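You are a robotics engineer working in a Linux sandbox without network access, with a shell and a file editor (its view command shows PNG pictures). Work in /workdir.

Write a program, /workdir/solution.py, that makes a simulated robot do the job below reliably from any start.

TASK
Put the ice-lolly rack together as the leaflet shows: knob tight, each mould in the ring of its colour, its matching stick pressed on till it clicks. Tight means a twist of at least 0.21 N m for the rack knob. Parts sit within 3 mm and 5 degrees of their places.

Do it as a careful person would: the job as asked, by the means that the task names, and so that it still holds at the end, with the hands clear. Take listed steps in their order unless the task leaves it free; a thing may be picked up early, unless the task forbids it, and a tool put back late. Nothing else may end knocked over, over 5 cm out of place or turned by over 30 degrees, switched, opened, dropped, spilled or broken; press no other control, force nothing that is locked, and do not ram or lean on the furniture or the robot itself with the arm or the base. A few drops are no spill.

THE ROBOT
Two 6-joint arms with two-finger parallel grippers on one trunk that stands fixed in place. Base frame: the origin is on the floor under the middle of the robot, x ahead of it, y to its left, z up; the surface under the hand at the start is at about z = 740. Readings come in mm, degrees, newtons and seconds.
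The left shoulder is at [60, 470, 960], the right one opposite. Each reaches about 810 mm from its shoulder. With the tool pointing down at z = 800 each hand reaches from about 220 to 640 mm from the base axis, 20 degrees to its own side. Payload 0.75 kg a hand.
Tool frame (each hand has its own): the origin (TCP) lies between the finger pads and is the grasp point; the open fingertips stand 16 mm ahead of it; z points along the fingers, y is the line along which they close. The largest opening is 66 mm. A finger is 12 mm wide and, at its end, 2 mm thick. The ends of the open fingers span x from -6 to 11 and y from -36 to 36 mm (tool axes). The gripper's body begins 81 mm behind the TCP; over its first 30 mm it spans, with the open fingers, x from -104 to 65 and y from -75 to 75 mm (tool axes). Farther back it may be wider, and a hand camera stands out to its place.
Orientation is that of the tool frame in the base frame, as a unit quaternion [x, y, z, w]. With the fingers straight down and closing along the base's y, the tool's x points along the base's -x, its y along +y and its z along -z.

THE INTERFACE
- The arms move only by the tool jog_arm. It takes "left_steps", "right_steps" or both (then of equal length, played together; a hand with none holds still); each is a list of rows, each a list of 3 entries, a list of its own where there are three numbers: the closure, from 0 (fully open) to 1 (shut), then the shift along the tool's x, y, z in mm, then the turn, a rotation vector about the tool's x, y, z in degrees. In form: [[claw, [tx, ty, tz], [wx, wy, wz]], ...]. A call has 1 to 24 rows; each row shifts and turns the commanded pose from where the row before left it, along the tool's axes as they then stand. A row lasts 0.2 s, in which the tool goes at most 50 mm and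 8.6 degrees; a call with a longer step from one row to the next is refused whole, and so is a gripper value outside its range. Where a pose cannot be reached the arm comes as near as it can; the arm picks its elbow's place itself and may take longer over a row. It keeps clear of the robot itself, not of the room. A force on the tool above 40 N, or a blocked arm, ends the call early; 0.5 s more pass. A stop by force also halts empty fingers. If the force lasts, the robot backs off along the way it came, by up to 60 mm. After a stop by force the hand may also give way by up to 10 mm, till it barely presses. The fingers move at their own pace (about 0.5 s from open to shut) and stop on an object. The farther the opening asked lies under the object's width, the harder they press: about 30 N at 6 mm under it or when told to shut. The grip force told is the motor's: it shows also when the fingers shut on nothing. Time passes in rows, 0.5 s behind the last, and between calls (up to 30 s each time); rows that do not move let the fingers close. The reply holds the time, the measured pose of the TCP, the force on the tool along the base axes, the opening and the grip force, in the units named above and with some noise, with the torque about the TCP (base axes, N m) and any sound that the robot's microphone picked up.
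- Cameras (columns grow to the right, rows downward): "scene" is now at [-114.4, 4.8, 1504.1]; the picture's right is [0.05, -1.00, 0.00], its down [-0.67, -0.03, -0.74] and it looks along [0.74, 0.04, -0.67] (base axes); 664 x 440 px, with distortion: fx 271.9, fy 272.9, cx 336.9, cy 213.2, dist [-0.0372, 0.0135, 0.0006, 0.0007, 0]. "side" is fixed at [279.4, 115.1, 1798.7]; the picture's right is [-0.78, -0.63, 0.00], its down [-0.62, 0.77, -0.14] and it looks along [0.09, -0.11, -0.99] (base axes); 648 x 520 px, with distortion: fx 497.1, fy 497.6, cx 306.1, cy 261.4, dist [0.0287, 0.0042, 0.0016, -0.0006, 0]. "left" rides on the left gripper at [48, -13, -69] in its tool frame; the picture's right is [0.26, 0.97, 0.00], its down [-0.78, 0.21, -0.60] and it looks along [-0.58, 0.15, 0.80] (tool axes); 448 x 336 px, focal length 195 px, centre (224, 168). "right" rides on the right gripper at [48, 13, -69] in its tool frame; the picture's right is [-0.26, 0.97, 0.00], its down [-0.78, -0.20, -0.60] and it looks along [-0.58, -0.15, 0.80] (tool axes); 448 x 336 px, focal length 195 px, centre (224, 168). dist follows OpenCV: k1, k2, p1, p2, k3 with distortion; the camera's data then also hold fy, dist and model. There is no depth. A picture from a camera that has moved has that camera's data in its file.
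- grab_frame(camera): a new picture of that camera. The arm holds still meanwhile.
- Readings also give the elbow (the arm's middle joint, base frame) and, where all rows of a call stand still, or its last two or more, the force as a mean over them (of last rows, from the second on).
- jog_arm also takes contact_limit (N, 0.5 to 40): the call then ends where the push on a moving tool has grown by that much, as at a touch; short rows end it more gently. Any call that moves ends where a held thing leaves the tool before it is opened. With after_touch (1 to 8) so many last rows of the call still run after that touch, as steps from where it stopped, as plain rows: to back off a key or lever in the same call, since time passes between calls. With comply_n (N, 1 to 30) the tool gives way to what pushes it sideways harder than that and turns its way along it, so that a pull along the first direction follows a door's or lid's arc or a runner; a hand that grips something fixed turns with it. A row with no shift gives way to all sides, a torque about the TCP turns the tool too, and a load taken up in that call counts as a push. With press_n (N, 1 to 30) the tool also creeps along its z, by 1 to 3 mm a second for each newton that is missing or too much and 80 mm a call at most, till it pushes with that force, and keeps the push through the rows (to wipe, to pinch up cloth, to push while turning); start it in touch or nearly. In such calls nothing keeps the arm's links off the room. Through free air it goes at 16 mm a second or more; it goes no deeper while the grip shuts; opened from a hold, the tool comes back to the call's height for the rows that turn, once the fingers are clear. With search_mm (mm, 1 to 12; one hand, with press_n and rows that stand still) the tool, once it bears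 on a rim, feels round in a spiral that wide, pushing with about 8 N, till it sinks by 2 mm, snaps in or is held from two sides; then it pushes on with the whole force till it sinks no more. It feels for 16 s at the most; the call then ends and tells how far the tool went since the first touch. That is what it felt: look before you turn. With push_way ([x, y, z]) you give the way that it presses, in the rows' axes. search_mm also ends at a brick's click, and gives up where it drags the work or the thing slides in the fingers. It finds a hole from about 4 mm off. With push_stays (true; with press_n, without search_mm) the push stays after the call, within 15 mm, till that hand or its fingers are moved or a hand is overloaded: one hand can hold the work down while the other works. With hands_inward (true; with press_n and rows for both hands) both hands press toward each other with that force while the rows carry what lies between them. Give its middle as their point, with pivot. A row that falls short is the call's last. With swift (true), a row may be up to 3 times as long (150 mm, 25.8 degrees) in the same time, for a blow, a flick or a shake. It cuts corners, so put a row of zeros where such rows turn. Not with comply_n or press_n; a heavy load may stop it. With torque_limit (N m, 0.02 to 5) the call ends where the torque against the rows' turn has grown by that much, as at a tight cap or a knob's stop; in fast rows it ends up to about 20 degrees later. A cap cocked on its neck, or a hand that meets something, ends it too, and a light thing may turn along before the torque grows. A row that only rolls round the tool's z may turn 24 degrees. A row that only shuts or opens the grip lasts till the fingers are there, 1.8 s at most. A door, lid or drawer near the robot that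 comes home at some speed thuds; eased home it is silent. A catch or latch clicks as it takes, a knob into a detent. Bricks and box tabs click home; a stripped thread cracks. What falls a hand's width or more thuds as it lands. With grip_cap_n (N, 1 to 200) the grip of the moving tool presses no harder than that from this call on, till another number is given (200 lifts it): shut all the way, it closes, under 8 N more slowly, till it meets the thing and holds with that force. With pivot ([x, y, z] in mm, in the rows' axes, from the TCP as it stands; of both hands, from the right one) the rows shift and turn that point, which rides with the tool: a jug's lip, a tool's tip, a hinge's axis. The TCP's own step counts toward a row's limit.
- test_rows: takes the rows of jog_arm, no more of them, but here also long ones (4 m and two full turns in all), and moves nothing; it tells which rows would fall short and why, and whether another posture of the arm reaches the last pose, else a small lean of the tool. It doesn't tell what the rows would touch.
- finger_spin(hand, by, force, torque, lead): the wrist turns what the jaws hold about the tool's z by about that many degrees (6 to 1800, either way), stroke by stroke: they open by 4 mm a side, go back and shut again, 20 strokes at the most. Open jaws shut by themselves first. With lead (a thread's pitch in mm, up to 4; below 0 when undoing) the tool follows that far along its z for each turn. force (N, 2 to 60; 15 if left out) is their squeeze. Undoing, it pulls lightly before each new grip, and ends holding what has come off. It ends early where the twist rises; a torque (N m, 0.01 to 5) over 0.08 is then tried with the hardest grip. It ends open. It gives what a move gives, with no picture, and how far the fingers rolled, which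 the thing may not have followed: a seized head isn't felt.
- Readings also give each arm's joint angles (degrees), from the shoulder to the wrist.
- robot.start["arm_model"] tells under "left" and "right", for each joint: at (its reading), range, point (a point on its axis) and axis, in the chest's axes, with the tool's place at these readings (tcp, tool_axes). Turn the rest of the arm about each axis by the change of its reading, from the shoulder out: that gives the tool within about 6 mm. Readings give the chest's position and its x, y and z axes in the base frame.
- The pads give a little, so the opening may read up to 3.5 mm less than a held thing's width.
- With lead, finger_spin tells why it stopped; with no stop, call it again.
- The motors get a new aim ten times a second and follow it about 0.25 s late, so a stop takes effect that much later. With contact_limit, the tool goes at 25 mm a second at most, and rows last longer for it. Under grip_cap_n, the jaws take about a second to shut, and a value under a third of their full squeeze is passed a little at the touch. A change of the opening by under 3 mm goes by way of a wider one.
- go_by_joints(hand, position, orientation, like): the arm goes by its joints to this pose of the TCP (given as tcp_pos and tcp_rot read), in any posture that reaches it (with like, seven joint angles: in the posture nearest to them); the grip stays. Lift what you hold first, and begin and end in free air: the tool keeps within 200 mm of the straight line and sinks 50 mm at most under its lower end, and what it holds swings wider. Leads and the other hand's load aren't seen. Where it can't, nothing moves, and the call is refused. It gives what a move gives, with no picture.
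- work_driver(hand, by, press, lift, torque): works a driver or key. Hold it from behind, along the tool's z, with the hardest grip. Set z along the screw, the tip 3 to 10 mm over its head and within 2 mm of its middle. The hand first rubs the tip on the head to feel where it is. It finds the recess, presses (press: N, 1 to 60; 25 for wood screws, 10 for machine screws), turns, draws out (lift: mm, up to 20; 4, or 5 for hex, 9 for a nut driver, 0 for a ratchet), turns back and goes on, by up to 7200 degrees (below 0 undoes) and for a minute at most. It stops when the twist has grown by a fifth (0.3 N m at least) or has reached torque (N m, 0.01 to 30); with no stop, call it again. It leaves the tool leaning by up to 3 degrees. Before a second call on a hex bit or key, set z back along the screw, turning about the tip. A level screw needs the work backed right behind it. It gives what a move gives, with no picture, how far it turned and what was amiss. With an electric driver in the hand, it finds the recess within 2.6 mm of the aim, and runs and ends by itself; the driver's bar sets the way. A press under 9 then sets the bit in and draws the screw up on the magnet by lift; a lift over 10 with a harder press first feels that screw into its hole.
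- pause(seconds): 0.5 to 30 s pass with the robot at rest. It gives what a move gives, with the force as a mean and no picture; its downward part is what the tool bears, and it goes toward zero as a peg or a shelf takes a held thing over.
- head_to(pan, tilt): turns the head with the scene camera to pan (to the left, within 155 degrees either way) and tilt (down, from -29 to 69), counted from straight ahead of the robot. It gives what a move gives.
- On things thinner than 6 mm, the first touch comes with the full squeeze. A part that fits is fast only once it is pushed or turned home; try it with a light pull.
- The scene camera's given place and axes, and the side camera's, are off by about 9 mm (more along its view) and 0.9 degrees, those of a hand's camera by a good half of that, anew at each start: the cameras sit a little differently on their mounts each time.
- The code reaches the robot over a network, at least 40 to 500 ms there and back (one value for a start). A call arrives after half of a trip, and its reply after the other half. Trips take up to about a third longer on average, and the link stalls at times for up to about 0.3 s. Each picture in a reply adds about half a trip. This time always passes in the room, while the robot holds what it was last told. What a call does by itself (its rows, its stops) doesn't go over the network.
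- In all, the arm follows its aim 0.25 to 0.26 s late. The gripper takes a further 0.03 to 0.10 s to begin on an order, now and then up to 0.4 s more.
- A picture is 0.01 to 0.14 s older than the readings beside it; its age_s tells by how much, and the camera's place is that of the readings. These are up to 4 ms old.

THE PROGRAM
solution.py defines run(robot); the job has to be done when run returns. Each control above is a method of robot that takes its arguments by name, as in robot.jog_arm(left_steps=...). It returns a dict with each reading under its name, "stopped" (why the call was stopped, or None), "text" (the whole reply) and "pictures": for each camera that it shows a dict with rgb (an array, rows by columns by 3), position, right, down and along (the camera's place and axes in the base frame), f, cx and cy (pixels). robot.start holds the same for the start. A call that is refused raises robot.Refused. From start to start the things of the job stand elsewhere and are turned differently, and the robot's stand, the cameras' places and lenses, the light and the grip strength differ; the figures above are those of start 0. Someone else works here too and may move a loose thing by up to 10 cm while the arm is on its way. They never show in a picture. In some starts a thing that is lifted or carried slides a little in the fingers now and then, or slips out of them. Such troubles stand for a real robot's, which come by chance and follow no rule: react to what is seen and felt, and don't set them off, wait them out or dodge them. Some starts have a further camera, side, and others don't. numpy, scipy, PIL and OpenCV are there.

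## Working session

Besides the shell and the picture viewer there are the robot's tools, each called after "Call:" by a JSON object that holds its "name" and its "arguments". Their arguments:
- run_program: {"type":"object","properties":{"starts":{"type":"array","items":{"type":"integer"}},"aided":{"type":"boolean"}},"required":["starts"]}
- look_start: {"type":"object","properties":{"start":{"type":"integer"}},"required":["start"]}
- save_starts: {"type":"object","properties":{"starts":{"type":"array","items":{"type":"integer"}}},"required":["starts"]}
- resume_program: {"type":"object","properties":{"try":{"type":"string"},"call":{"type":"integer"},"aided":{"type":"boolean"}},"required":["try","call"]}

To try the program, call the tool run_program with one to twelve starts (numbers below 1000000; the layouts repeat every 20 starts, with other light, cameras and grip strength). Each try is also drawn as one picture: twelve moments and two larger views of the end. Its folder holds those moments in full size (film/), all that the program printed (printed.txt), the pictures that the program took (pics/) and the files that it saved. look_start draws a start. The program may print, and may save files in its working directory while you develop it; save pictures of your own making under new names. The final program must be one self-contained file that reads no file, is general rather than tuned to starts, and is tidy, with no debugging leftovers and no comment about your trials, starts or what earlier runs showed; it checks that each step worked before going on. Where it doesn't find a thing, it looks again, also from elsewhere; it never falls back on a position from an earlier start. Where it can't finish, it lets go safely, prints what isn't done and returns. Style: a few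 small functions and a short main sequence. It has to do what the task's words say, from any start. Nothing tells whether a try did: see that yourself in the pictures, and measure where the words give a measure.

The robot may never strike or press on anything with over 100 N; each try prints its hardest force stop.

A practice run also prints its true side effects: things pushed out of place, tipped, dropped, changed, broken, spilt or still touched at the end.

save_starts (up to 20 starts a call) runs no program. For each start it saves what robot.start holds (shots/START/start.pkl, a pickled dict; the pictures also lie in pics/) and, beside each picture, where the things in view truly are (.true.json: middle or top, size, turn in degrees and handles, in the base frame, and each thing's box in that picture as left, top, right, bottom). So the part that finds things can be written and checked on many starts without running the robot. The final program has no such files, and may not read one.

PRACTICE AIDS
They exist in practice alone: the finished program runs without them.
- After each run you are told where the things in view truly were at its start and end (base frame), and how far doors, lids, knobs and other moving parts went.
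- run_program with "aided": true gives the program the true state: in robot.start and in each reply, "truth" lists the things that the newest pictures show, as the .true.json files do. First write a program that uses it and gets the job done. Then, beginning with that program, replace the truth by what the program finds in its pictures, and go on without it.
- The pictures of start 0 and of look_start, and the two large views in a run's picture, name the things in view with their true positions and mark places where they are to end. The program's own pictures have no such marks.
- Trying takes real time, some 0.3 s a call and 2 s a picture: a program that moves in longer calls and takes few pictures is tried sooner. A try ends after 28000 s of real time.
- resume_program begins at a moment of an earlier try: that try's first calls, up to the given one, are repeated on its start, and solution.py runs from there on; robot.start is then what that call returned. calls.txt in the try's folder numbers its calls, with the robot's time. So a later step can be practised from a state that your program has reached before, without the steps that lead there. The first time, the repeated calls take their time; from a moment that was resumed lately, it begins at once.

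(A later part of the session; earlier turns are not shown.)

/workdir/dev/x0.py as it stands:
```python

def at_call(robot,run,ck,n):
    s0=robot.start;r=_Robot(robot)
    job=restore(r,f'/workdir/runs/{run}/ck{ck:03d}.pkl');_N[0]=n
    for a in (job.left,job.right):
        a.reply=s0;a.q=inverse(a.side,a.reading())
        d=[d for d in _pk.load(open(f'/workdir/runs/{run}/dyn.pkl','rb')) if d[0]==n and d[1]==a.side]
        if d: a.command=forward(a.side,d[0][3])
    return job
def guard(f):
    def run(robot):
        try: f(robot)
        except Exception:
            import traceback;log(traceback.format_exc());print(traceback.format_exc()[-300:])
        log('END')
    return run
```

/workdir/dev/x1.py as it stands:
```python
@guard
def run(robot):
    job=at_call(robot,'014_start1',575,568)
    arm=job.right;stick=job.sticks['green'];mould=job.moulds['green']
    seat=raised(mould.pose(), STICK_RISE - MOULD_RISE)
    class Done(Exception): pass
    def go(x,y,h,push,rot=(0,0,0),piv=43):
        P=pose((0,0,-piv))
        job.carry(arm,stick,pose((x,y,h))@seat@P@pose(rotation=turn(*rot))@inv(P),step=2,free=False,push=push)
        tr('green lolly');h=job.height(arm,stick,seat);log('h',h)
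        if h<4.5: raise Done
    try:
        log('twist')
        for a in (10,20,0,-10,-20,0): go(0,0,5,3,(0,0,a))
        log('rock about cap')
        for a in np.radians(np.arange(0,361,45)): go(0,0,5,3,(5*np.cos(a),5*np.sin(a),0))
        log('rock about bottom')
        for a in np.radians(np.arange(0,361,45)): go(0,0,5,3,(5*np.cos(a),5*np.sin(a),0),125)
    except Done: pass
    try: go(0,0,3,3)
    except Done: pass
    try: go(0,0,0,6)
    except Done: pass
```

View /workdir/v/a.png

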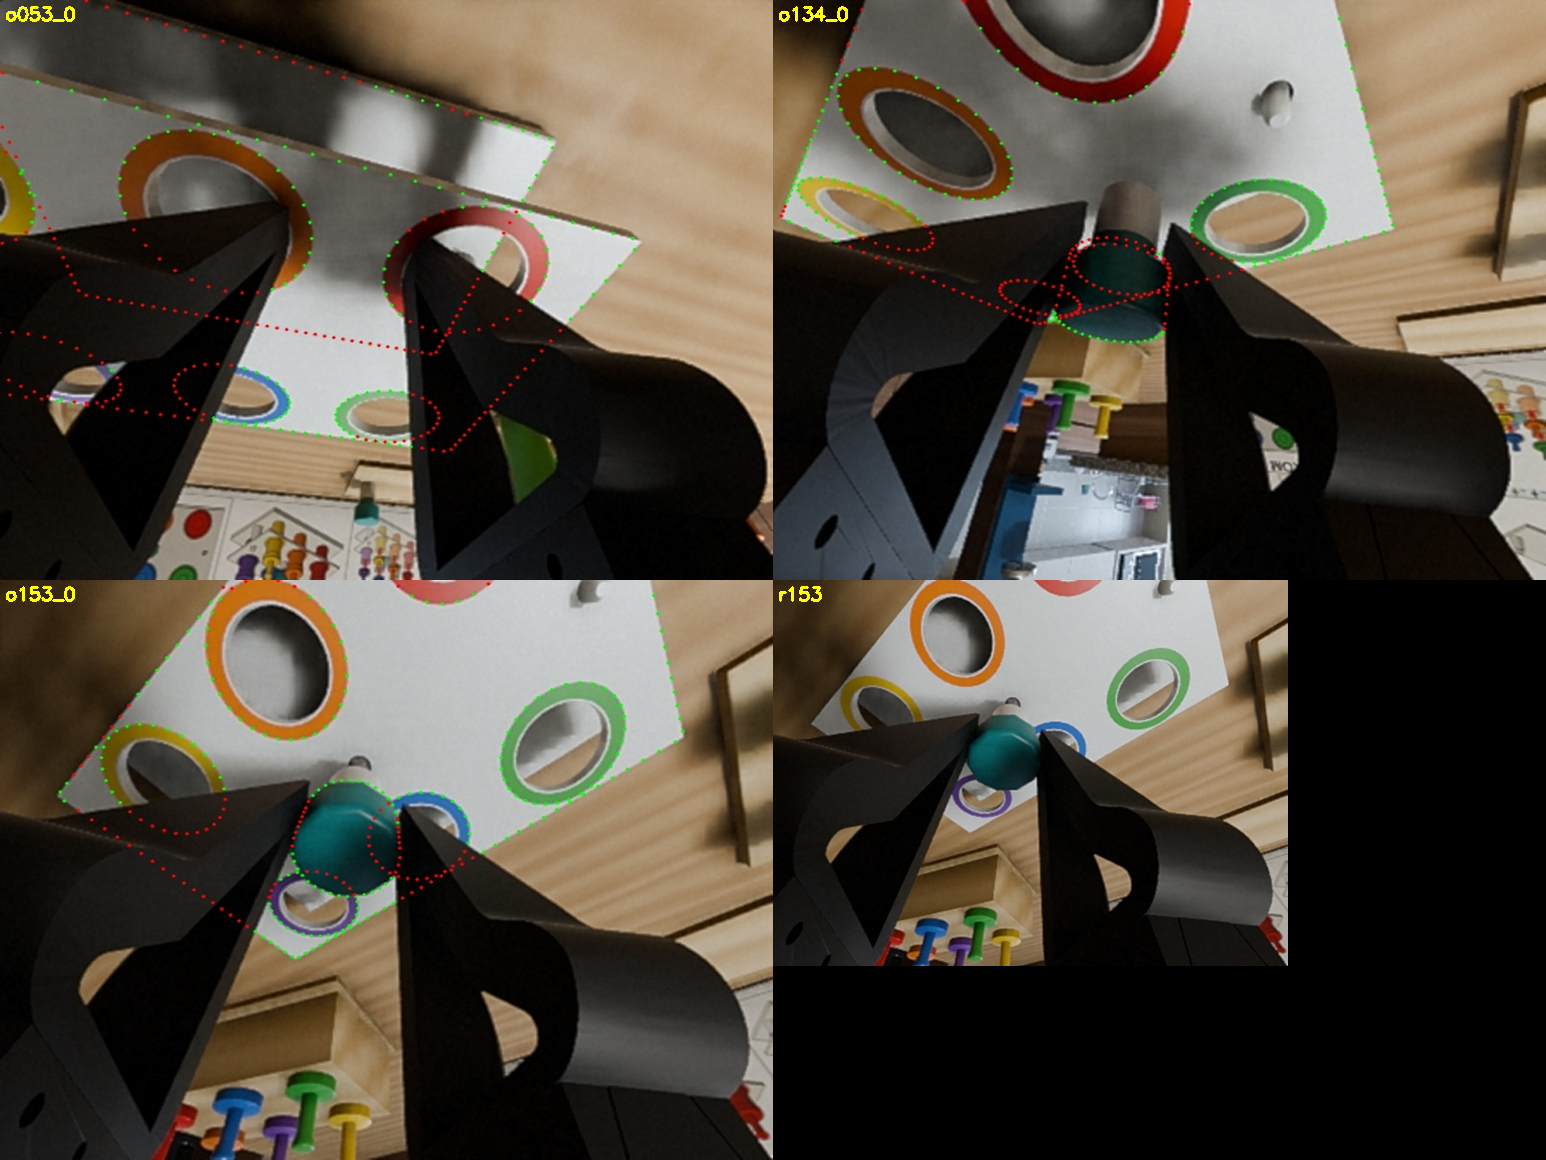

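```bash
cd /workdir/dev; ls; wc -l p*.py dbg.py x0.py x1.py; cat mk.sh; cat p1_geometry.py p2_shapes.py
```

```text
c1.py
c2.py
c3.py
c4.py
c5.py
col.py
dbg.py
e1.py
e10.py
e2.py
e3.py
e4.py
e5.py
e6.py
e7.py
e8.py
e9.py
ed.py
g1.py
g10.py
g11.py
g12.py
g13.py
g14.py
g15.py
g2.py
g3.py
g4.py
g5.py
g6.py
g7.py
g8.py
h1.py
h2.py
h3.py
h4.py
j1.py
j2.py
j3.py
j4.py
j5.py
j6.py
j7.py
j8.py
k1.py
k2.py
kin.py
lib.py
meas.py
mk.sh
mont.py
mot0.py
mounts.pkl
old_p5.txt
old_p6.txt
p1_geometry.py
p2_shapes.py
p3_vision.py
p4_belief.py
p5_arm.py
p6_task.py
plateposes.pkl
sh.py
standposes.pkl
tt.py
x0.py
x1.py
   95 p1_geometry.py
   66 p2_shapes.py
  101 p3_vision.py
   79 p4_belief.py
  207 p5_arm.py
  373 p6_task.py
   91 dbg.py
   16 x0.py
   23 x1.py
 1051 total
#!/bin/bash
cd /workdir/dev; cat p[0-9]_*.py "$@" > ../solution.py; python3 -m py_compile ../solution.py && wc -l ../solution.py; rm -rf ../__pycache__
"""Assembles the ice-lolly rack: plate, knob, six moulds, six sticks.

Lengths are in mm and angles in degrees. Poses are 4x4 matrices in the base frame.
The arms' readings are some degrees off, so the hand cameras fit the parts' outlines
and one Kalman filter keeps the parts' poses and the arms' errors together.
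"""
from itertools import product

import cv2
import numpy as np
from numpy.linalg import inv, norm
from scipy.ndimage import gaussian_filter1d, maximum_filter1d, minimum_filter1d
from scipy.optimize import linear_sum_assignment
from scipy.spatial.transform import Rotation


class Trouble(Exception):
    """A step did not work."""


# ---------------------------------------------------------------- geometry

HAND_LENGTH, FOREARM = 199.7, 300.0
UPPER_ARM = np.array([60.0, 0.0, 300.0])
WRIST_TO_TOOL = np.array([[0.0, 0, 1], [0, 1, 0], [-1, 0, 0]])
UP = np.array([0.0, 0.0, 1.0])


def turn(x=0.0, y=0.0, z=0.0):
    return cv2.Rodrigues(np.radians([x, y, z]))[0]


def turn_of(rotation):
    return Rotation.from_matrix(rotation).as_rotvec(degrees=True)


def pose(position=(0, 0, 0), rotation=np.eye(3)):
    matrix = np.eye(4)
    matrix[:3, :3], matrix[:3, 3] = rotation, position
    return matrix


def nudge(six):
    return pose(six[:3], turn(*six[3:]))


def apply(matrix, points):
    return np.asarray(points, float) @ matrix[:3, :3].T + matrix[:3, 3]


def raised(matrix, height):
    return pose(height * UP) @ matrix


def yaw_of(matrix):
    return np.degrees(np.arctan2(matrix[1, 0], matrix[0, 0]))


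def aimed(position, yaw, lean):
    """A tool pose with the fingers down, leaning toward the direction yaw."""
    return pose(position, turn(z=yaw) @ turn(y=180 - lean))


def shoulder(side):
    return np.array([60.0, 470.0 * side, 960.0])


def forward(side, q):
    rotation = turn(z=-side * q[0]) @ turn(y=q[1])
    position = shoulder(side) + rotation @ UPPER_ARM
    rotation = rotation @ turn(y=q[2] - 90)
    position = position + FOREARM * rotation[:, 0]
    rotation = rotation @ turn(x=-side * q[3]) @ turn(y=q[4]) @ turn(x=-side * q[5])
    return pose(position + HAND_LENGTH * rotation[:, 0], rotation @ WRIST_TO_TOOL)


def wrist_of(side, tool):
    return tool[:3, 3] - HAND_LENGTH * tool[:3, 2] - shoulder(side)


def inverse(side, tool):
    wrist = wrist_of(side, tool)
    span, upper = norm(wrist), norm(UPPER_ARM)
    if span >= upper + FOREARM:
        raise Trouble('a pose is out of reach')
    crank = np.arctan2(UPPER_ARM[0], UPPER_ARM[2])
    swing = np.arctan2(wrist[1], wrist[0])
    lift = np.arctan2(norm(wrist[:2]), wrist[2]) - crank
    lift -= np.arccos((upper ** 2 + span ** 2 - FOREARM ** 2) / (2 * upper * span))
    elbow = np.pi + crank - np.arccos((upper ** 2 + FOREARM ** 2 - span ** 2) / (2 * upper * FOREARM))
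    swing, lift, elbow = np.degrees([swing, lift, elbow])
    rest = (turn(z=swing) @ turn(y=lift + elbow - 90)).T @ tool[:3, :3] @ WRIST_TO_TOOL.T
    roll, pitch, spin = Rotation.from_matrix(rest).as_euler('XYX', degrees=True)
    return np.array([-side * swing, lift, elbow, -side * roll, pitch, -side * spin])


# ---------------------------------------------------------------- outlines
# An outline is an array (n, 3, 3): for each point its place, the edge's direction
# and the direction out of the part, all in the part's own frame.

def edge(start, end, outward, count):
    start, end = np.array(start, float), np.array(end, float)
    places = start + (np.arange(count)[:, None] + 0.5) / count * (end - start)
    return np.stack(np.broadcast_arrays(places, (end - start) / norm(end - start), outward), 1)


def hoop(centre, radius, count, outward=(1, 0)):
    angle = np.linspace(0, 2 * np.pi, count, endpoint=False)
    radial = np.c_[np.cos(angle), np.sin(angle), np.zeros(count)]
    return np.stack([centre + radius * radial, np.cross(UP, radial), outward[0] * radial + outward[1] * UP], 1)


def rectangle(x, y):
    return np.concatenate([edge((s * x, -y, 0), (s * x, y, 0), (s, 0, 0), 36) for s in (1, -1)]
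                          + [edge((-x, s * y, 0), (x, s * y, 0), (0, s, 0), 24) for s in (1, -1)])


def lathe(profile, eye):
    """The silhouette of a round part; profile lists (radius, height) from the top down."""
    profile = np.array(profile, float)
    steps = np.diff(profile, axis=0)
    normals = np.c_[-steps[:, 1], steps[:, 0]] / norm(steps, axis=1)[:, None]
    parts = []
    for (radius, height), above, below in zip(profile[1:], normals, normals[1:]):
        if above[0] * below[1] - above[1] * below[0] < -0.3:
            rim = hoop(height * UP, radius, 36, (above + below) / norm(above + below))
            sight, radial = eye - rim[:, 0], np.cross(rim[:, 1], UP)
            facing = [(sight * (n[0] * radial + n[1] * UP)).sum(1) for n in (above, below)]
            parts.append(rim[facing[0] * facing[1] < 0])
    for top, bottom, normal in zip(profile, profile[1:], normals):
        cosine = (top[0] - normal[1] * (eye[2] - top[1]) / max(normal[0], 1e-6)) / max(norm(eye[:2]), 1e-6)
        if normal[0] > 0.8 and abs(cosine) < 1:
            for angle in np.arctan2(eye[1], eye[0]) + np.array([1, -1]) * np.arccos(cosine):
                radial = np.array([np.cos(angle), np.sin(angle), 0])
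                ends = [radius * radial + height * UP for radius, height in (top, bottom)]
                parts.append(edge(*ends, radial, int(top[1] - bottom[1]) // 3 + 1))
    return np.concatenate(parts)


def fingers(width):
    """The edges of both fingers that the hand's own camera sees, in the tool frame."""
    parts = []
    for s in (1, -1):
        near, far = np.array([8.09, s * (width / 2 + 0.51), 16]), np.array([-2.09, s * (width / 2 + 0.35), 16])
        back, face = np.array([0.197, s * 0.455, -1]), np.array([-0.344, s * 0.09, -1])
        parts += [edge(near + 1.5 * back, near + 26 * back, (1, 0, 0.2), 20),
                  edge(0.8 * near + 0.2 * far, 0.2 * near + 0.8 * far, (0, -s, 0.3), 8),
                  edge(far + 2 * face, far + 45 * face, (-0.6, -s * 0.8, 0), 20)]
    return np.concatenate(parts)


# Heights count from the table; a round part's origin is the middle of its top.
TABLE = 740.0
RINGS = [(x, y) for x in (42, -42) for y in (-66, 0, 66)]
STAND = rectangle(70, 105)
PLATE = np.concatenate([rectangle(66, 105)] + [hoop((*ring, 0), 22.8, 30, (-1, 0)) for ring in RINGS])
KNOB = [(0, 0), (13.4, 0), (13.4, -16), (0, -16)]
MOULD = [(0, 0), (17, 0), (14, -82), (0, -82)]
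MOUTH = hoop((0, 0, 0), 14.5, 36)
STICK = [(0, 0), (7.5, 0), (7.5, -4), (6.2, -8), (6.2, -35), (19.5, -35), (19.5, -43), (0, -43)]
```

```bash
cd /workdir/dev; cat p3_vision.py
```

```text
# ---------------------------------------------------------------- vision

# hue, half the hue's range, least saturation in the shade (bright faces look paler)
HUES = {'red': (4, 13.5, 0.58), 'orange': (24, 9, 0.83), 'yellow': (48, 11, 0.55), 'green': (106, 44, 0.34),
        'teal': (162, 36, 0.34), 'blue': (218, 28, 0.24), 'purple': (300, 50, 0.3)}


def ramp(value, width):
    return np.clip(0.5 + value / width, 0, 1)


def likeness(rgb, colour):
    """How well each pixel fits a colour, from 0 to 1."""
    hue, saturation, value = np.moveaxis(cv2.cvtColor(rgb, cv2.COLOR_RGB2HSV), -1, 0)
    if colour == 'black':
        return ramp(85 - value, 40)
    if colour == 'hollow':
        return -np.log(value + 10)
    if colour == 'white':
        return ramp(0.22 - saturation, 0.14) * ramp(value - 75, 30)
    middle, spread, least = HUES[colour]
    away = np.abs((hue - middle + 180) % 360 - 180)
    vivid = saturation - least * (1 - (value / 320) ** 2)
    return ramp(spread - away, spread / 2) * ramp(vivid, 0.2) * ramp(value - 20, 15)


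def sample(image, pixels):
    flat = pixels.reshape(len(pixels), -1, 2).astype(np.float32)
    return cv2.remap(image, flat, None, cv2.INTER_LINEAR).reshape(pixels.shape[:-1] + image.shape[2:])


def grid(span, step):
    x, y = np.meshgrid(*[step * np.arange(-round(s / step), round(s / step) + 1.0) for s in np.broadcast_to(span, 2)])
    return np.c_[x.ravel(), y.ravel(), np.zeros(x.size)]


class Picture:
    def __init__(self, data, cast=1.0):
        self.data = data
        self.rgb = cv2.GaussianBlur(np.float32(data['rgb']) / np.float32(cast), (0, 0), 0.5)
        self.camera = pose(data['position'], np.c_[data['right'], data['down'], data['along']])

    def project(self, points):
        """Pixels of points given in the camera's frame."""
        data = self.data
        flat = points[..., :2] / np.maximum(points[..., 2:], 5)
        if 'dist' in data:
            square = (flat ** 2).sum(-1, keepdims=True)
            flat = flat * (1 + data['dist'][0] * square + data['dist'][1] * square ** 2)
        return flat * (data['f'], data.get('fy', data['f'])) + (data['cx'] - 0.5, data['cy'] - 0.5)

    def cast(self, place):
        """The colour cast that is left in the picture, from the face of the white stand or plate."""
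        rgb = sample(self.rgb, self.project(apply(place, grid((60, 95), 5)))[None])
        rgb = rgb[(likeness(rgb, 'white') > 0.2) & (rgb.max(2) < 245)]
        return np.median(rgb / rgb.mean(1, keepdims=True), 0) if len(rgb) > 50 else 1.0

    def seek(self, place, part, span, swing=0):
        """The shift and turn in a part's own plane at which its outline fits best, and that fit."""
        like, shifts, best = likeness(self.rgb, part.colour), grid(15, 3), (np.zeros(6), -1.0)
        for cell, yaw in product(grid(span, 33), range(-swing, swing + 1, 3)):
            outline = part.outline(place @ pose(cell))
            outline = outline[::len(outline) // 100 + 1] @ turn(z=yaw).T
            deep, inside, outside = [
                sample(like, self.project(apply(place, cell + shifts[:, None] + outline[:, 0] + depth * outline[:, 2])))
                for depth in (-6, -2.5, 4)]
            fit = ((deep + inside) * (1.5 - outside)).mean(1)
            if fit.max() > best[1]:
                best = (np.r_[cell + shifts[fit.argmax()], 0, 0, yaw], fit.max())
        return best

    def edges(self, place, outline, colour, reach):
        """For each outline point: the edge found near it, its normal, if it was found, if it is in view."""
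        pixel, ahead, beyond = (self.project(apply(place, outline[:, 0] + step))
                                for step in (0, 0.1 * outline[:, 1], 0.1 * outline[:, 2]))
        along = (ahead - pixel) / (norm(ahead - pixel, axis=1, keepdims=True) + 1e-9)
        normal = along[:, ::-1] * (-1, 1)
        normal *= np.sign(((beyond - pixel) * normal).sum(1, keepdims=True))
        offsets = np.arange(-reach - 6, reach + 6.1, 0.5)
        line = pixel[:, None] + offsets[:, None] * normal[:, None]
        rgb = sum(sample(self.rgb, line + k * along[:, None]) for k in (-1, 0, 1)) / 3
        slope = norm(gaussian_filter1d(rgb, 1.2, axis=1, order=1), axis=2)
        like, bright = likeness(rgb, colour), rgb.max(2)
        inside = np.roll(maximum_filter1d(like, 9, axis=1), 7, 1)
        outside = np.roll(minimum_filter1d(like, 3, axis=1), -4, 1)
        clear = (np.roll(maximum_filter1d(bright, 5, axis=1), -6, 1) > 50) | (colour in ('black', 'hollow'))
        peak = (slope >= np.roll(slope, 1, 1)) & (slope > np.roll(slope, -1, 1)) & (np.abs(offsets) <= reach)
        score = slope * (peak & clear & (inside - outside > 0.3)) * np.exp(-(offsets / reach) ** 2)
        rows, best = np.arange(len(pixel)), np.clip(score.argmax(1), 1, len(offsets) - 2)
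        before, at, after = (slope[rows, best + k] for k in (-1, 0, 1))
        offset = offsets[best] + 0.25 * (before - after) / np.minimum(before - 2 * at + after, -1e-6)
        framed = (np.abs(pixel / self.rgb.shape[1::-1] - 0.5) < 0.485).all(1)
        found = framed & (score[rows, best] > 2)
        return pixel + offset[:, None] * normal, normal, found, found | framed & clear[:, len(offsets) // 2]

    def trace(self, place, part, reach):
        """All of a part's outline points, followed by what edges() tells of them."""
        features = [(part.outline(place), part.colour)] + [(MOUTH, 'hollow')] * (part.shape is MOULD)
        found = [(outline[:, 0], *self.edges(place, outline, colour, reach)) for outline, colour in features]
        return [np.concatenate(column) for column in zip(*found)]
```

```bash
cd /workdir/dev; cat p4_belief.py p5_arm.py
```

```text
# ---------------------------------------------------------------- what is known

class Belief:
    """Small unknown offsets with their joint covariance, in slots of six."""

    def __init__(self, slots=24):
        self.x, self.cov, self.used = np.zeros(6 * slots), np.eye(6 * slots), 0

    def slot(self, spread):
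        indices = np.arange(self.used, self.used + 6)
        self.used += 6
        self.reset(indices, spread)
        return indices

    def reset(self, indices, spread):
        self.x[indices] = self.cov[indices] = self.cov[:, indices] = 0
        self.loosen(indices, spread)

    def loosen(self, indices, spread):
        self.cov[indices, indices] += np.square(spread)

    def adopt(self, indices, values, cov):
        """Takes new values and covariance for some offsets; the others follow."""
        prior = self.cov[np.ix_(indices, indices)]
        gain = self.cov[:, indices] @ inv(prior)
        self.x += gain @ (values - self.x[indices])
        self.cov -= gain @ (prior - cov) @ gain.T
        self.cov = (self.cov + self.cov.T) / 2


def standing(shift, yaw=0.1):
    """The spread of a part that stands upright at a known height."""
    return (shift, shift, 0.2, 0.05, 0.05, yaw)


class Part:
    """A thing with a pose: in the base frame, or in the tool frame while a hand holds it."""

    def __init__(self, belief, name, colour, shape, top):
        self.belief, self.name, self.colour, self.shape, self.top = belief, name, colour, shape, top
        self.round = isinstance(shape, list)
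        self.slot, self.base, self.held = belief.slot(1), np.eye(4), False

    def put(self, base, spread, held=False):
        self.base, self.held = base, held
        self.belief.reset(self.slot, spread)

    def pose(self, x=None):
        return self.base @ nudge((self.belief.x if x is None else x)[self.slot])

    def outline(self, place):
        return lathe(self.shape, inv(place)[:3, 3]) if self.round else self.shape


def fit_outlines(belief, picture, free, parts, places_at, start, reach):
    """Moves the offsets `free` till the parts' outlines lie on the picture's edges.

    Returns the offsets, their covariance and the share of each outline that fits.
    """
    x, prior = start.copy(), inv(belief.cov[np.ix_(free, free)])

    def pixels(x):
        return picture.project(np.concatenate([apply(*pair) for pair in zip(places_at(x), points)]))

    for reach in np.geomspace(reach, 2, 5):
        points, *seen, in_view = zip(*[picture.trace(*pair, reach) for pair in zip(places_at(x), parts)])
        target, normal, found = map(np.concatenate, seen)
        at = pixels(x)
        slopes = np.stack([((pixels(x + 0.01 * unit) - at) * normal).sum(1) / 0.01
                           for unit in np.eye(len(x))[free]], 1)
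        miss, step = ((target - at) * normal).sum(1), np.zeros(len(free))
        for softness in (1, 0.5, 0.25, 0.25):
            weight = found / (1 + ((miss - slopes @ step) / (softness * reach)) ** 2) ** 2 / 1.2 ** 2
            cov = inv(prior + slopes.T @ (weight[:, None] * slopes))
            step = cov @ (slopes.T @ (weight * miss) + prior @ (belief.x - x)[free])
        x[free] += step
    fitting = np.split(found & (np.abs(miss - slopes @ step) < 1), np.cumsum([len(p) for p in points])[:-1])
    return x, cov, [hits.sum() / max(view.sum(), 24) for hits, view in zip(fitting, in_view)]

# ---------------------------------------------------------------- one arm

OPENING, AJAR = 66.1, 52.0
SAFE_HEIGHT = 930.0
STIFFNESS = np.array([3.2, 2.8, 4.0, 0.6, 1.0, 0.4])  # N m for each degree that a joint lags


def between(start, end, step, turn_step):
    """Poses from start (left out) to end, evenly spaced."""
    shift, spin = end[:3, 3] - start[:3, 3], turn_of(start[:3, :3].T @ end[:3, :3])
    count = int(max(norm(shift) / step, norm(spin) / turn_step)) + 1
    return [pose(start[:3, 3] + t * shift, start[:3, :3] @ turn(*t * spin)) for t in np.arange(1, count + 1) / count]


class Arm:
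    """Moves one hand to true poses, though its joints stick and read wrong, and looks through its camera."""

    def __init__(self, robot, name, belief):
        self.robot, self.name, self.belief = robot, name, belief
        self.side = 1 if name == 'left' else -1
        self.reply, self.claw, self.heard = robot.start, 0.0, ''
        self.command = self.reading()
        self.q = inverse(self.side, self.command)
        self.mount = inv(self.command) @ Picture(robot.start['pictures'][name]).camera
        self.offsets = belief.slot(2.5)
        self.lens = belief.slot((4, 4, 6, 0.35, 0.35, 0.35))
        self.wobble = belief.slot(1)
        self.lag = {1: np.array([0.15, -0.25, -0.1, 0.2, 0.3, 0.2]),
                    -1: np.array([-0.15, -2.8, -1.1, -0.15, -0.3, -0.2])}

    def reading(self):
        return pose(self.reply[self.name + '_tcp_pos'],
                    Rotation.from_quat(self.reply[self.name + '_tcp_rot']).as_matrix())

    def tool(self):
        """Where the tool truly is."""
        return forward(self.side, self.q + self.belief.x[self.offsets])

    def width(self):
        return self.reply[self.name + '_grip_width']

    def twist(self):
        """The torque with which the tool turns clockwise about its own axis."""
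        return -self.reading()[:3, 2] @ self.reply[self.name + '_ft_torque']

    def note(self, reply):
        self.reply = reply
        self.heard += reply['text'].lower()
        self.moved_to(inverse(self.side, self.reading()))

    def moved_to(self, q):
        self.belief.loosen(self.offsets, 0.025 * np.sqrt(np.abs(q - self.q).max()))
        self.q = q

    def play(self, commands, turn_step=8, **options):
        """Sends the tool's commanded poses as rows and tells whether all of them ran."""
        rows = []
        for command in commands:
            for step in between(self.command, command, 45, turn_step):
                change = inv(self.command) @ step
                rows.append([self.claw, change[:3, 3].tolist(), turn_of(change[:3, :3]).tolist()])
                self.command = step
        for first in range(0, len(rows), 24):
            self.note(self.robot.jog_arm(**{self.name + '_steps': rows[first:first + 24]}, **options))
            if self.reply['stopped'] or 'out of reach' in self.reply['text']:
                self.command = forward(self.side, self.q + self.lag_at(self.q, 0))
                return False
        return True

    def load(self, q):
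        """The shoulder sticks the more, the farther the arm is stretched."""
        return np.array([1, norm(wrist_of(self.side, forward(self.side, q))[:2]) / 550, 1, 1, 1, 1])

    def lag_at(self, q, way):
        """How far the command must lead a joint that goes up (1), down (-1) or stays (0)."""
        return (1 + way) / 2 * self.lag[1] + (1 - way) / 2 * self.lag[-1] * self.load(q)

    def joints(self, tool):
        return inverse(self.side, tool) - self.belief.x[self.offsets]

    def give(self, q):
        """How far the soft joints give way while the tool pushes down with one newton."""
        drops = [forward(self.side, q)[2, 3] - forward(self.side, q + unit)[2, 3] for unit in np.eye(6)]
        return np.degrees(drops) / 1000 / STIFFNESS

    def move(self, *goals, step=25, free=True, push=0):
        """Goes along straight lines; in free air it learns the joints' lags from what it misses."""
        path = [self.tool()]
        for goal in goals:
            path += between(path[-1], goal, step, 6)
        if step > 12:
            path[-1:] = between(path[-2], path[-1], 10, 3) + [path[-1]]
        commands, anchor, since, way = [], self.q, self.q, np.zeros(6)
        for q in map(self.joints, path[1:]):
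            moving = np.abs(q - anchor) > 0.12
            now = np.where(moving, np.sign(q - anchor), way)
            since, anchor, way = np.where(now != way, anchor, since), np.where(moving, q, anchor), now
            if push:
                way[1] = 1
            commands.append(forward(self.side, q + self.lag_at(q, way) + push * self.give(q)))
        if self.play(commands) and free:
            miss = np.clip(q - self.q, -0.8, 0.8) * np.clip(np.abs(q - since) / 0.5, 0.4, 1) * 0.4
            self.lag[1] += miss * (way > 0)
            self.lag[-1] += miss * (way < 0) / self.load(q)

    def rise(self, height=SAFE_HEIGHT):
        """Goes up; where the arm is too short for that, also back toward its shoulder."""
        tool = self.tool()
        if tool[2, 3] < height:
            goal = raised(tool, height - tool[2, 3])
            wrist = wrist_of(self.side, goal) * (1, 1, 0)
            inward = max(0, norm(wrist) - np.sqrt(590 ** 2 - wrist_of(self.side, goal)[2] ** 2))
            self.move(pose(-inward * wrist / norm(wrist)) @ goal, step=15, free=False)

    def travel(self, goal):
        """Goes up, then by joints through free air; afterwards the commanded pose is known exactly."""
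        self.rise()
        q = self.joints(goal)
        q += self.lag_at(q, 0)
        command = forward(self.side, q)
        self.note(self.robot.go_by_joints(hand=self.name, position=command[:3, 3].tolist(),
                                          orientation=Rotation.from_matrix(command[:3, :3]).as_quat().tolist(),
                                          like=np.insert(q, 2, 0).tolist()))
        self.command = command

    def park(self):
        self.travel(aimed((330, 420 * self.side, 1000), 0, 0))

    def grip(self, width):
        self.claw = float(np.clip(1 - width / OPENING, 0, 1))
        self.play([self.command])

    def roll(self, angle, turn_step, **options):
        """Turns the tool clockwise about its own axis."""
        return self.play([self.command @ pose(rotation=turn(z=t * angle)) for t in (0.5, 1, 1, 1)],
                         turn_step, **options)

    def bear_down(self, force):
        self.move(self.tool(), step=5, free=False, push=force)

    def least_lean(self, least, poses):
        """The smallest lean at which the hand reaches all of poses(lean)."""
        for lean in range(least, 51):
            if all(norm(wrist_of(self.side, tool)) < 590 for tool in poses(lean)):
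                return lean
        raise Trouble(f'the {self.name} hand cannot reach so far')

    def viewpoint(self, target, yaw, distance):
        def view(lean):
            return aimed(target, yaw, lean) @ pose((-10, 0, -distance))
        return view(self.least_lean(15, lambda lean: [view(lean)]))

    def picture(self):
        picture = Picture(self.robot.grab_frame(camera=self.name)['pictures'][self.name])
        self.moved_to(inverse(self.side, picture.camera @ inv(self.mount)))
        self.belief.reset(self.wobble, (0.2, 0.2, 0.2, 0.07, 0.07, 0.07))
        return picture

    def places(self, parts, x):
        """The parts' poses in the camera's frame."""
        in_tool = inv(self.mount @ nudge(x[self.lens] + x[self.wobble]))
        in_base = in_tool @ inv(forward(self.side, self.q + x[self.offsets]))
        return [(in_tool if part.held else in_base) @ part.pose(x) for part in parts]

    def track(self, picture, parts, start=None, reach=8, least=0.22):
        """Fits the parts to the picture and returns those that were found where expected."""
        start = self.belief.x if start is None else start
        while parts:
            free = np.concatenate([self.offsets, self.lens, self.wobble] + [part.slot for part in parts])
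            x, cov, shares = fit_outlines(self.belief, picture, free, parts,
                                          lambda x: self.places(parts, x), start, reach)
            found = [part for part, share in zip(parts, shares) if share > least]
            if found == parts:
                self.belief.adopt(free, x[free], cov)
                break
            parts = found
        return parts

    def follow(self, picture, part, changes):
        """Gives a part that one of the changes which puts most of its outline on edges."""
        place, = self.places([part], self.belief.x)
        best = max(changes, key=lambda change: picture.trace(place @ nudge(change), part, 2)[3].mean())
        self.belief.x[part.slot] += best
        self.belief.loosen(part.slot, best)

    def spot(self, picture, part, span, swing=9):
        """Finds a standing part anew, within span of where it was."""
        part.put(part.pose(), standing(span / 2, 0.1 if part.round else swing / 2))
        place, = self.places([part], self.belief.x)
        start = self.belief.x.copy()
        start[part.slot], _ = picture.seek(place, part, span, 0 if part.round else swing)
        return bool(self.track(picture, [part], start, 12, 0.33 if part.round else 0.5))

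    def calibrate(self):
        """Finds from the fingers' outlines how the camera truly sits on the hand."""
        own = Part(self.belief, 'fingers', 'black', STAND, 0)
        own.put(np.eye(4), 0.05, held=True)
        for width in (OPENING, 26):
            self.grip(width)
            picture, own.shape = self.picture(), fingers(self.width())
            start = self.belief.x.copy()
            shift, _ = picture.seek(self.places([own], start)[0], own, 15)
            start[self.lens[:3]] -= shift[:3] @ self.mount[:3, :3]
            if not self.track(picture, [own], start, 12, 0.4):
                raise Trouble(f'the {self.name} camera does not show its fingers')
        self.grip(AJAR)
```

```bash
cd /workdir/dev; cat p6_task.py
```

```text
# ---------------------------------------------------------------- handling

class Hands:
    """Finding, picking up and setting down."""

    def __init__(self, robot):
        self.robot, self.belief = robot, Belief()
        self.left, self.right = Arm(robot, 'left', self.belief), Arm(robot, 'right', self.belief)
        self.loads = {}  # for an arm that carries: the part and where it was taken from

    def overview(self):
        for arm in (self.left, self.right):
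            arm.park()
        self.robot.head_to(pan=0, tilt=50)
        return Picture(self.robot.grab_frame(camera='scene')['pictures']['scene'])

    def survey(self, picture, part, centre, span):
        """Finds a part roughly with the head's camera."""
        base = pose((*centre, part.top))
        shift, _ = picture.seek(inv(picture.camera) @ base, part, span, 0 if part.round else 12)
        part.put(base @ nudge(shift), standing(20))

    def find(self, arm, part, yaw):
        """Looks for a part with the hand's camera: from near, from farther, and where the head sees it."""
        for distance, span, anew in ((160, 66, False), (230, 132, False), (180, 66, True)):
            if anew:
                self.survey(self.overview(), part, part.pose()[:2, 3], 150)
            arm.travel(arm.viewpoint(part.pose()[:3, 3], yaw, distance))
            if arm.spot(arm.picture(), part, span, 24):
                return
        raise Trouble(f'the {part.name} was not found')

    def pick(self, arm, part, point, yaw, lean):
        """Grips a part at a point of its own frame."""
        def grasp(lean, height):
            return part.pose() @ raised(aimed(point, yaw, lean), height)

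        lean = arm.least_lean(lean, lambda lean: [grasp(lean, 0), grasp(lean, 50)])
        for height, step in ((70, 25), (35, 8)):
            arm.move(grasp(lean, height), step=step)
            if not arm.track(arm.picture(), [part]):
                raise Trouble(f'the {part.name} is not where it was')
        arm.move(grasp(lean, 14), step=7)
        arm.move(grasp(lean, 0), step=5)
        arm.grip(0)
        if arm.width() < 6:
            raise Trouble(f'the fingers missed the {part.name}')
        self.loads[arm] = part, part.pose()
        part.put(inv(arm.tool()) @ part.pose(), (1.2, 1.2, 1.2, 2, 2, 0.1 if part.round else 2), held=True)

    def carry(self, arm, part, place, **options):
        arm.move(place @ inv(part.pose()), **options)
        if arm.width() < 6:
            raise Trouble(f'the {part.name} slipped out')

    def height(self, arm, part, place):
        return (inv(place) @ arm.tool() @ part.pose())[2, 3]

    def check_hold(self, arm, part, *others):
        """Sees how the part lies in the fingers now, and where the others are."""
        if arm.width() < 6:
            raise Trouble(f'the {part.name} slipped out')
        picture = arm.picture()
        self.belief.loosen(part.slot, (0.3, 0.3, 0.5, 0.7, 0.7, 0.1))
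        if part.name != 'knob':
            arm.follow(picture, part, [np.array([0, 0, -slide, 0, 0, 0]) for slide in (0, -2, *range(2, 20, 2))])
        seen = arm.track(picture, [part, *others])
        if part not in seen:
            self.belief.loosen(part.slot, (2, 2, 4, 3, 3, 0.1))
            arm.track(picture, [part], reach=24)
        for other in others:
            if other not in seen:
                raise Trouble(f'the {other.name} is not where it was')

    def lower(self, arm, part, seat, entry, depth, other):
        """Lowers the held part from entry, where it meets the other part, to depth over seat()."""
        for _ in range(8):
            for heights, step in (([22], 15), ([15, 9], 4)):
                for height in heights:
                    self.carry(arm, part, raised(seat(), entry + height), step=step)
                self.check_hold(arm, part, other)
            self.carry(arm, part, raised(seat(), entry + 3), step=4)
            for goal in sorted({max(entry - 3, depth), max(entry - 9, depth), depth}, reverse=True):
                self.carry(arm, part, raised(seat(), goal), step=4, free=False)
                if self.height(arm, part, seat()) > goal + 4:
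                    break
            self.check_hold(arm, part, other)
            if self.height(arm, part, seat()) < max(depth, 0) + 2.5 + entry / 10:
                return
        raise Trouble(f'the {part.name} does not go into its place')

    def release(self, arm, part, place):
        arm.bear_down(0)
        arm.grip(AJAR)
        self.loads.pop(arm, None)
        part.put(place, standing(2, 0.1 if part.round else 2))
        arm.move(raised(arm.tool(), 45), step=10, free=False)

    def let_go(self, arm):
        """Takes a part that is still in the fingers back to where it was, opens and rises."""
        part, source = self.loads.pop(arm, (None, None))
        if part and arm.width() > 6:
            arm.rise(970)
            for height, step in ((100, 20), (55, 10), (25, 4), (2, 4)):
                arm.move(raised(source, height) @ inv(part.pose()), step=step, free=False)
            self.release(arm, part, source)
        elif part:
            part.put(pose((*arm.tool()[:2, 3], part.top)), standing(50))
        arm.bear_down(0)
        arm.grip(AJAR)
        arm.rise()

    def attempt(self, step, *arguments):
        """Runs a step till it works, four times at the most."""
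        for _ in range(4):
            try:
                step(*arguments)
                return True
            except (Trouble, self.robot.Refused) as trouble:
                print(f'{step.__name__}: {trouble}')
            for arm in (self.left, self.right):
                self.let_go(arm)
        return False


# ---------------------------------------------------------------- the job

COLOURS = ('red', 'orange', 'yellow', 'green', 'blue', 'purple')
BASE_TOP, PLATE_RISE, KNOB_HEIGHT, STUD_RISE = 752.0, 43.0, 38.0, 13.0
MOULD_RISE, STICK_RISE = 39.0, 75.5  # their tops above the plate
WORK_PLACE = pose((300, -25, BASE_TOP))


class Job(Hands):
    def __init__(self, robot):
        super().__init__(robot)
        self.stand = Part(self.belief, 'stand', 'white', STAND, BASE_TOP)
        self.plate = Part(self.belief, 'plate', 'white', PLATE, 773)
        self.knob = Part(self.belief, 'knob', 'teal', KNOB, 786)
        self.moulds = {colour: Part(self.belief, colour + ' mould', colour, MOULD, 830) for colour in COLOURS}
        self.sticks = {colour: Part(self.belief, colour + ' stick', colour, STICK, 852) for colour in COLOURS}
        self.rings = {}

    def on_plate(self, x, y, rise):
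        return pose(apply(self.plate.pose(), (x, y, rise)))

    def seat(self, part):
        return self.on_plate(*self.rings[part.colour], MOULD_RISE if part.shape is MOULD else STICK_RISE)

    def prepare(self):
        picture = self.overview()
        for arm in (self.left, self.right):
            arm.calibrate()
        self.survey(picture, self.stand, (490, 0), (120, 120))
        self.survey(picture, self.plate, (620, 220), (100, 140))
        self.survey(picture, self.knob, (620, 90), (70, 140))
        for colour in COLOURS:
            self.survey(picture, self.moulds[colour], (470, 240), (140, 170))
            self.survey(picture, self.sticks[colour], (500, -270), (140, 190))

    def draw_stand_near(self):
        """An upright hand, as the knob needs it, does not reach the stand where it is."""
        arm, stand = self.left, self.stand
        self.find(arm, stand, -40)
        arm.move(arm.viewpoint(stand.pose()[:3, 3], -10, 130))
        arm.track(arm.picture(), [stand])
        self.pick(arm, stand, (0, 0, 25), -50, 25)
        start = self.loads.pop(arm)[1]
        drawn = pose((WORK_PLACE[0, 3] - start[0, 3], 0, 0)) @ start
        arm.move(drawn @ inv(stand.pose()), WORK_PLACE @ inv(stand.pose()), step=12, free=False)
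        self.release(arm, stand, WORK_PLACE)
        self.find(arm, stand, -20)
        if norm(stand.pose()[:3, 3] - WORK_PLACE[:3, 3]) > 25:
            raise Trouble('the stand did not come along')

    def fit_plate(self):
        arm, plate, stand = self.left, self.plate, self.stand

        def seat():
            return raised(stand.pose(), PLATE_RISE)

        self.find(arm, plate, 0)
        self.pick(arm, plate, (-42, 33, 6), 0, 5)
        arm.move(raised(arm.tool(), 20), step=6, free=False)
        self.check_hold(arm, plate)
        arm.rise(885)
        self.carry(arm, plate, raised(seat(), 85), step=18)
        self.check_hold(arm, plate, stand)
        self.lower(arm, plate, seat, STUD_RISE, -2, stand)
        self.release(arm, plate, seat())
        if not arm.track(arm.picture(), [plate]):
            raise Trouble('the plate does not lie on the stand')

    def start_knob(self):
        """The hand reaches the knob only leaning, so it stands it on the plate and grips it anew."""
        arm, knob = self.left, self.knob

        def aside():
            return self.on_plate(0, 45, KNOB_HEIGHT)

        self.find(arm, knob, -52)
        self.pick(arm, knob, (0, 0, -7), -52, 25)
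        arm.move(raised(arm.tool(), 30), step=8, free=False)
        arm.rise(905)
        self.carry(arm, knob, raised(aside(), 80), step=20)
        self.lower(arm, knob, aside, 0, -2, self.plate)
        self.release(arm, knob, aside())
        self.pick(arm, knob, (0, 0, -3), -52, 0)
        arm.move(raised(arm.tool(), 35), step=8, free=False)
        self.lower(arm, knob, lambda: self.on_plate(0, 0, KNOB_HEIGHT), STUD_RISE, 5.5, self.plate)
        self.loads.pop(arm)

    def grip_knob(self):
        """Takes a new grip on the knob with the wrist turned back."""
        arm = self.left
        arm.bear_down(0)
        arm.grip(44)
        arm.move(raised(arm.tool(), 14), step=7, free=False)
        arm.roll(arm.q[5] - 140, 23)
        self.belief.loosen(self.plate.slot, (2, 2, 0, 0, 0, 3))
        picture = arm.picture()
        if not arm.track(picture, [self.plate], reach=14) and not arm.spot(picture, self.plate, 33, 45):
            raise Trouble('the plate is not where it was')
        grasp = self.on_plate(0, 0, KNOB_HEIGHT - 2) @ aimed((0, 0, 0), yaw_of(arm.tool()) + 180, 0)
        arm.move(raised(grasp, 7), step=4)
        arm.move(grasp, step=4)
        arm.grip(0)

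    def turn_knob(self, angle, turn_step, **options):
        ran = self.left.roll(angle, turn_step, **options)
        if not 20 < self.left.width() < 32:
            raise Trouble('the fingers are off the knob')
        return ran

    def tighten_knob(self):
        """Pushes down while it turns, or the stand would turn along."""
        arm, idle = self.left, []
        if arm.claw < 1:
            self.find(arm, self.plate, -52)
            arm.move(self.on_plate(0, 0, KNOB_HEIGHT + 10) @ aimed((0, 0, 0), -52, 0), step=12)
            self.grip_knob()
        for _ in range(16):
            arm.bear_down(8)
            if self.turn_knob(arm.q[5] + 110, 12, torque_limit=0.12):
                idle.append(arm.twist())
            elif self.twist_to(max(np.median(idle or [0.1]), 0.06) + 0.27):
                self.release(arm, self.knob, self.on_plate(0, 0, KNOB_HEIGHT))
                return
            self.grip_knob()
        raise Trouble('the knob does not get tight')

    def twist_to(self, torque):
        """Turns the seated knob on in small steps and tells whether the twist got that high."""
        arm, twists = self.left, [0]
        arm.bear_down(14)
        while len(twists) < 8 and arm.q[5] > -160 and min(twists[-2:]) < torque:
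            self.turn_knob(7, 1.3)
            twists.append(arm.twist())
        return min(twists[-2:]) >= torque

    def read_rings(self):
        arm = self.left
        self.find(arm, self.plate, -30)
        picture = arm.picture()
        place, = arm.places([self.plate], self.belief.x)
        pixels = picture.project(apply(place, [hoop((*ring, 0), 20.5, 24)[:, 0] for ring in RINGS]))
        fits = np.stack([sample(likeness(picture.rgb, colour), pixels).mean(1) for colour in COLOURS], 1)
        rings, colours = linear_sum_assignment(-fits)
        if np.sort(fits[rings, colours])[1] < 0.15:
            raise Trouble('the colours of the rings cannot be told')
        self.rings = {COLOURS[colour]: RINGS[ring] for ring, colour in zip(rings, colours)}

    def grasp_for(self, arm, part):
        """Point, yaw and lean of a grasp with which the hand also reaches the part's ring."""
        yaw, above = -40 * arm.side, raised(self.seat(part), 95)
        return (0, 0, -12.5), yaw, arm.least_lean(20, lambda lean: [above @ aimed((0, 0, 0), yaw, lean)])

    def stands_upright(self, arm, part):
        picture = arm.picture()
        if not arm.track(picture, [self.plate]):
            raise Trouble('the plate is not where it was')
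        part.put(self.seat(part), (2, 2, 1, 1.5, 1.5, 0.1))
        lever = np.radians(part.pose()[2, 3] - self.plate.pose()[2, 3])
        arm.follow(picture, part, [np.array([lever * y, -lever * x, 0, x, y, 0])
                                   for x, y, _ in sorted(grid(12, 2).tolist(), key=norm)])
        if not arm.track(picture, [part]):
            raise Trouble(f'the {part.name} is not in its ring')
        return norm((inv(self.seat(part)) @ part.pose())[:2, 3]) < 2.2 + 1.2 * lever

    def straighten(self, arm, part):
        """A mould can stay leaning in its ring; then it is lifted a little and set down again."""
        for _ in range(4):
            if self.stands_upright(arm, part):
                return
            self.pick(arm, part, *self.grasp_for(arm, part))
            self.loads.pop(arm)
            self.carry(arm, part, raised(self.seat(part), 12), step=3, free=False)
            self.check_hold(arm, part, self.plate)
            for height in (6, 1.5):
                self.carry(arm, part, raised(self.seat(part), height), step=3, free=False)
            self.release(arm, part, self.seat(part))
        raise Trouble(f'the {part.name} does not stand upright')

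    def fit_mould(self, colour):
        arm, mould = self.left, self.moulds[colour]
        self.find(arm, mould, -40)
        self.pick(arm, mould, *self.grasp_for(arm, mould))
        arm.move(raised(arm.tool(), 25), step=7, free=False)
        self.check_hold(arm, mould)
        arm.rise(920)
        self.carry(arm, mould, raised(self.seat(mould), 95))
        self.lower(arm, mould, lambda: self.seat(mould), PLATE_RISE, 1.5, self.plate)
        self.release(arm, mould, self.seat(mould))
        self.straighten(arm, mould)

    def meet_rack(self):
        """Lets the right hand learn its errors from views of the plate."""
        arm = self.right
        self.left.park()
        self.find(arm, self.plate, 40)
        for yaw, distance in ((0, 130), (60, 120)):
            arm.move(arm.viewpoint(self.plate.pose()[:3, 3], yaw, distance))
            arm.track(arm.picture(), [self.plate])

    def press_home(self, arm, stick, seat):
        """Pushes the stick down its mould, the harder the less it sinks, till it clicks."""
        arm.heard, force = '', 0
        while 'snap' not in arm.heard and 'click' not in arm.heard:
            if force > 26:
                raise Trouble(f'the {stick.name} does not click')
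            goal = max(self.height(arm, stick, seat) - 6, 0)
            self.carry(arm, stick, raised(seat, goal), step=3, free=False, push=force)
            if goal == 0 or self.height(arm, stick, seat) > goal + 2.5:
                force += 3

    def fit_stick(self, colour):
        arm, stick, mould = self.right, self.sticks[colour], self.moulds[colour]

        def seat():
            return raised(mould.pose(), STICK_RISE - MOULD_RISE)

        self.find(arm, stick, 40)
        self.pick(arm, stick, *self.grasp_for(arm, stick))
        arm.move(raised(arm.tool(), 55), step=7, free=False)
        self.check_hold(arm, stick)
        arm.rise(970)
        self.carry(arm, stick, raised(self.seat(stick), 112))
        self.check_hold(arm, stick, self.plate)
        self.carry(arm, stick, raised(self.seat(stick), 70), step=10)
        self.check_hold(arm, stick, self.plate)
        mould.put(self.seat(mould), standing(1.5))
        for height in (56, 38):
            self.carry(arm, stick, raised(seat(), height), step=5)
            self.check_hold(arm, stick, mould, self.plate)
        self.loads.pop(arm)
        self.carry(arm, stick, raised(seat(), 30), step=4)
        self.press_home(arm, stick, seat())
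        self.release(arm, stick, self.seat(stick))
        self.straighten(arm, stick)


def run(robot):
    job = Job(robot)
    for step in (job.prepare, job.draw_stand_near, job.fit_plate, job.start_knob, job.tighten_knob, job.read_rings):
        if not job.attempt(step):
            return
    moulds = [colour for colour in job.rings if job.attempt(job.fit_mould, colour)]
    job.attempt(job.meet_rack)
    sticks = [colour for colour in moulds if job.attempt(job.fit_stick, colour)]
    print(len(moulds), len(sticks))
    job.overview()
```

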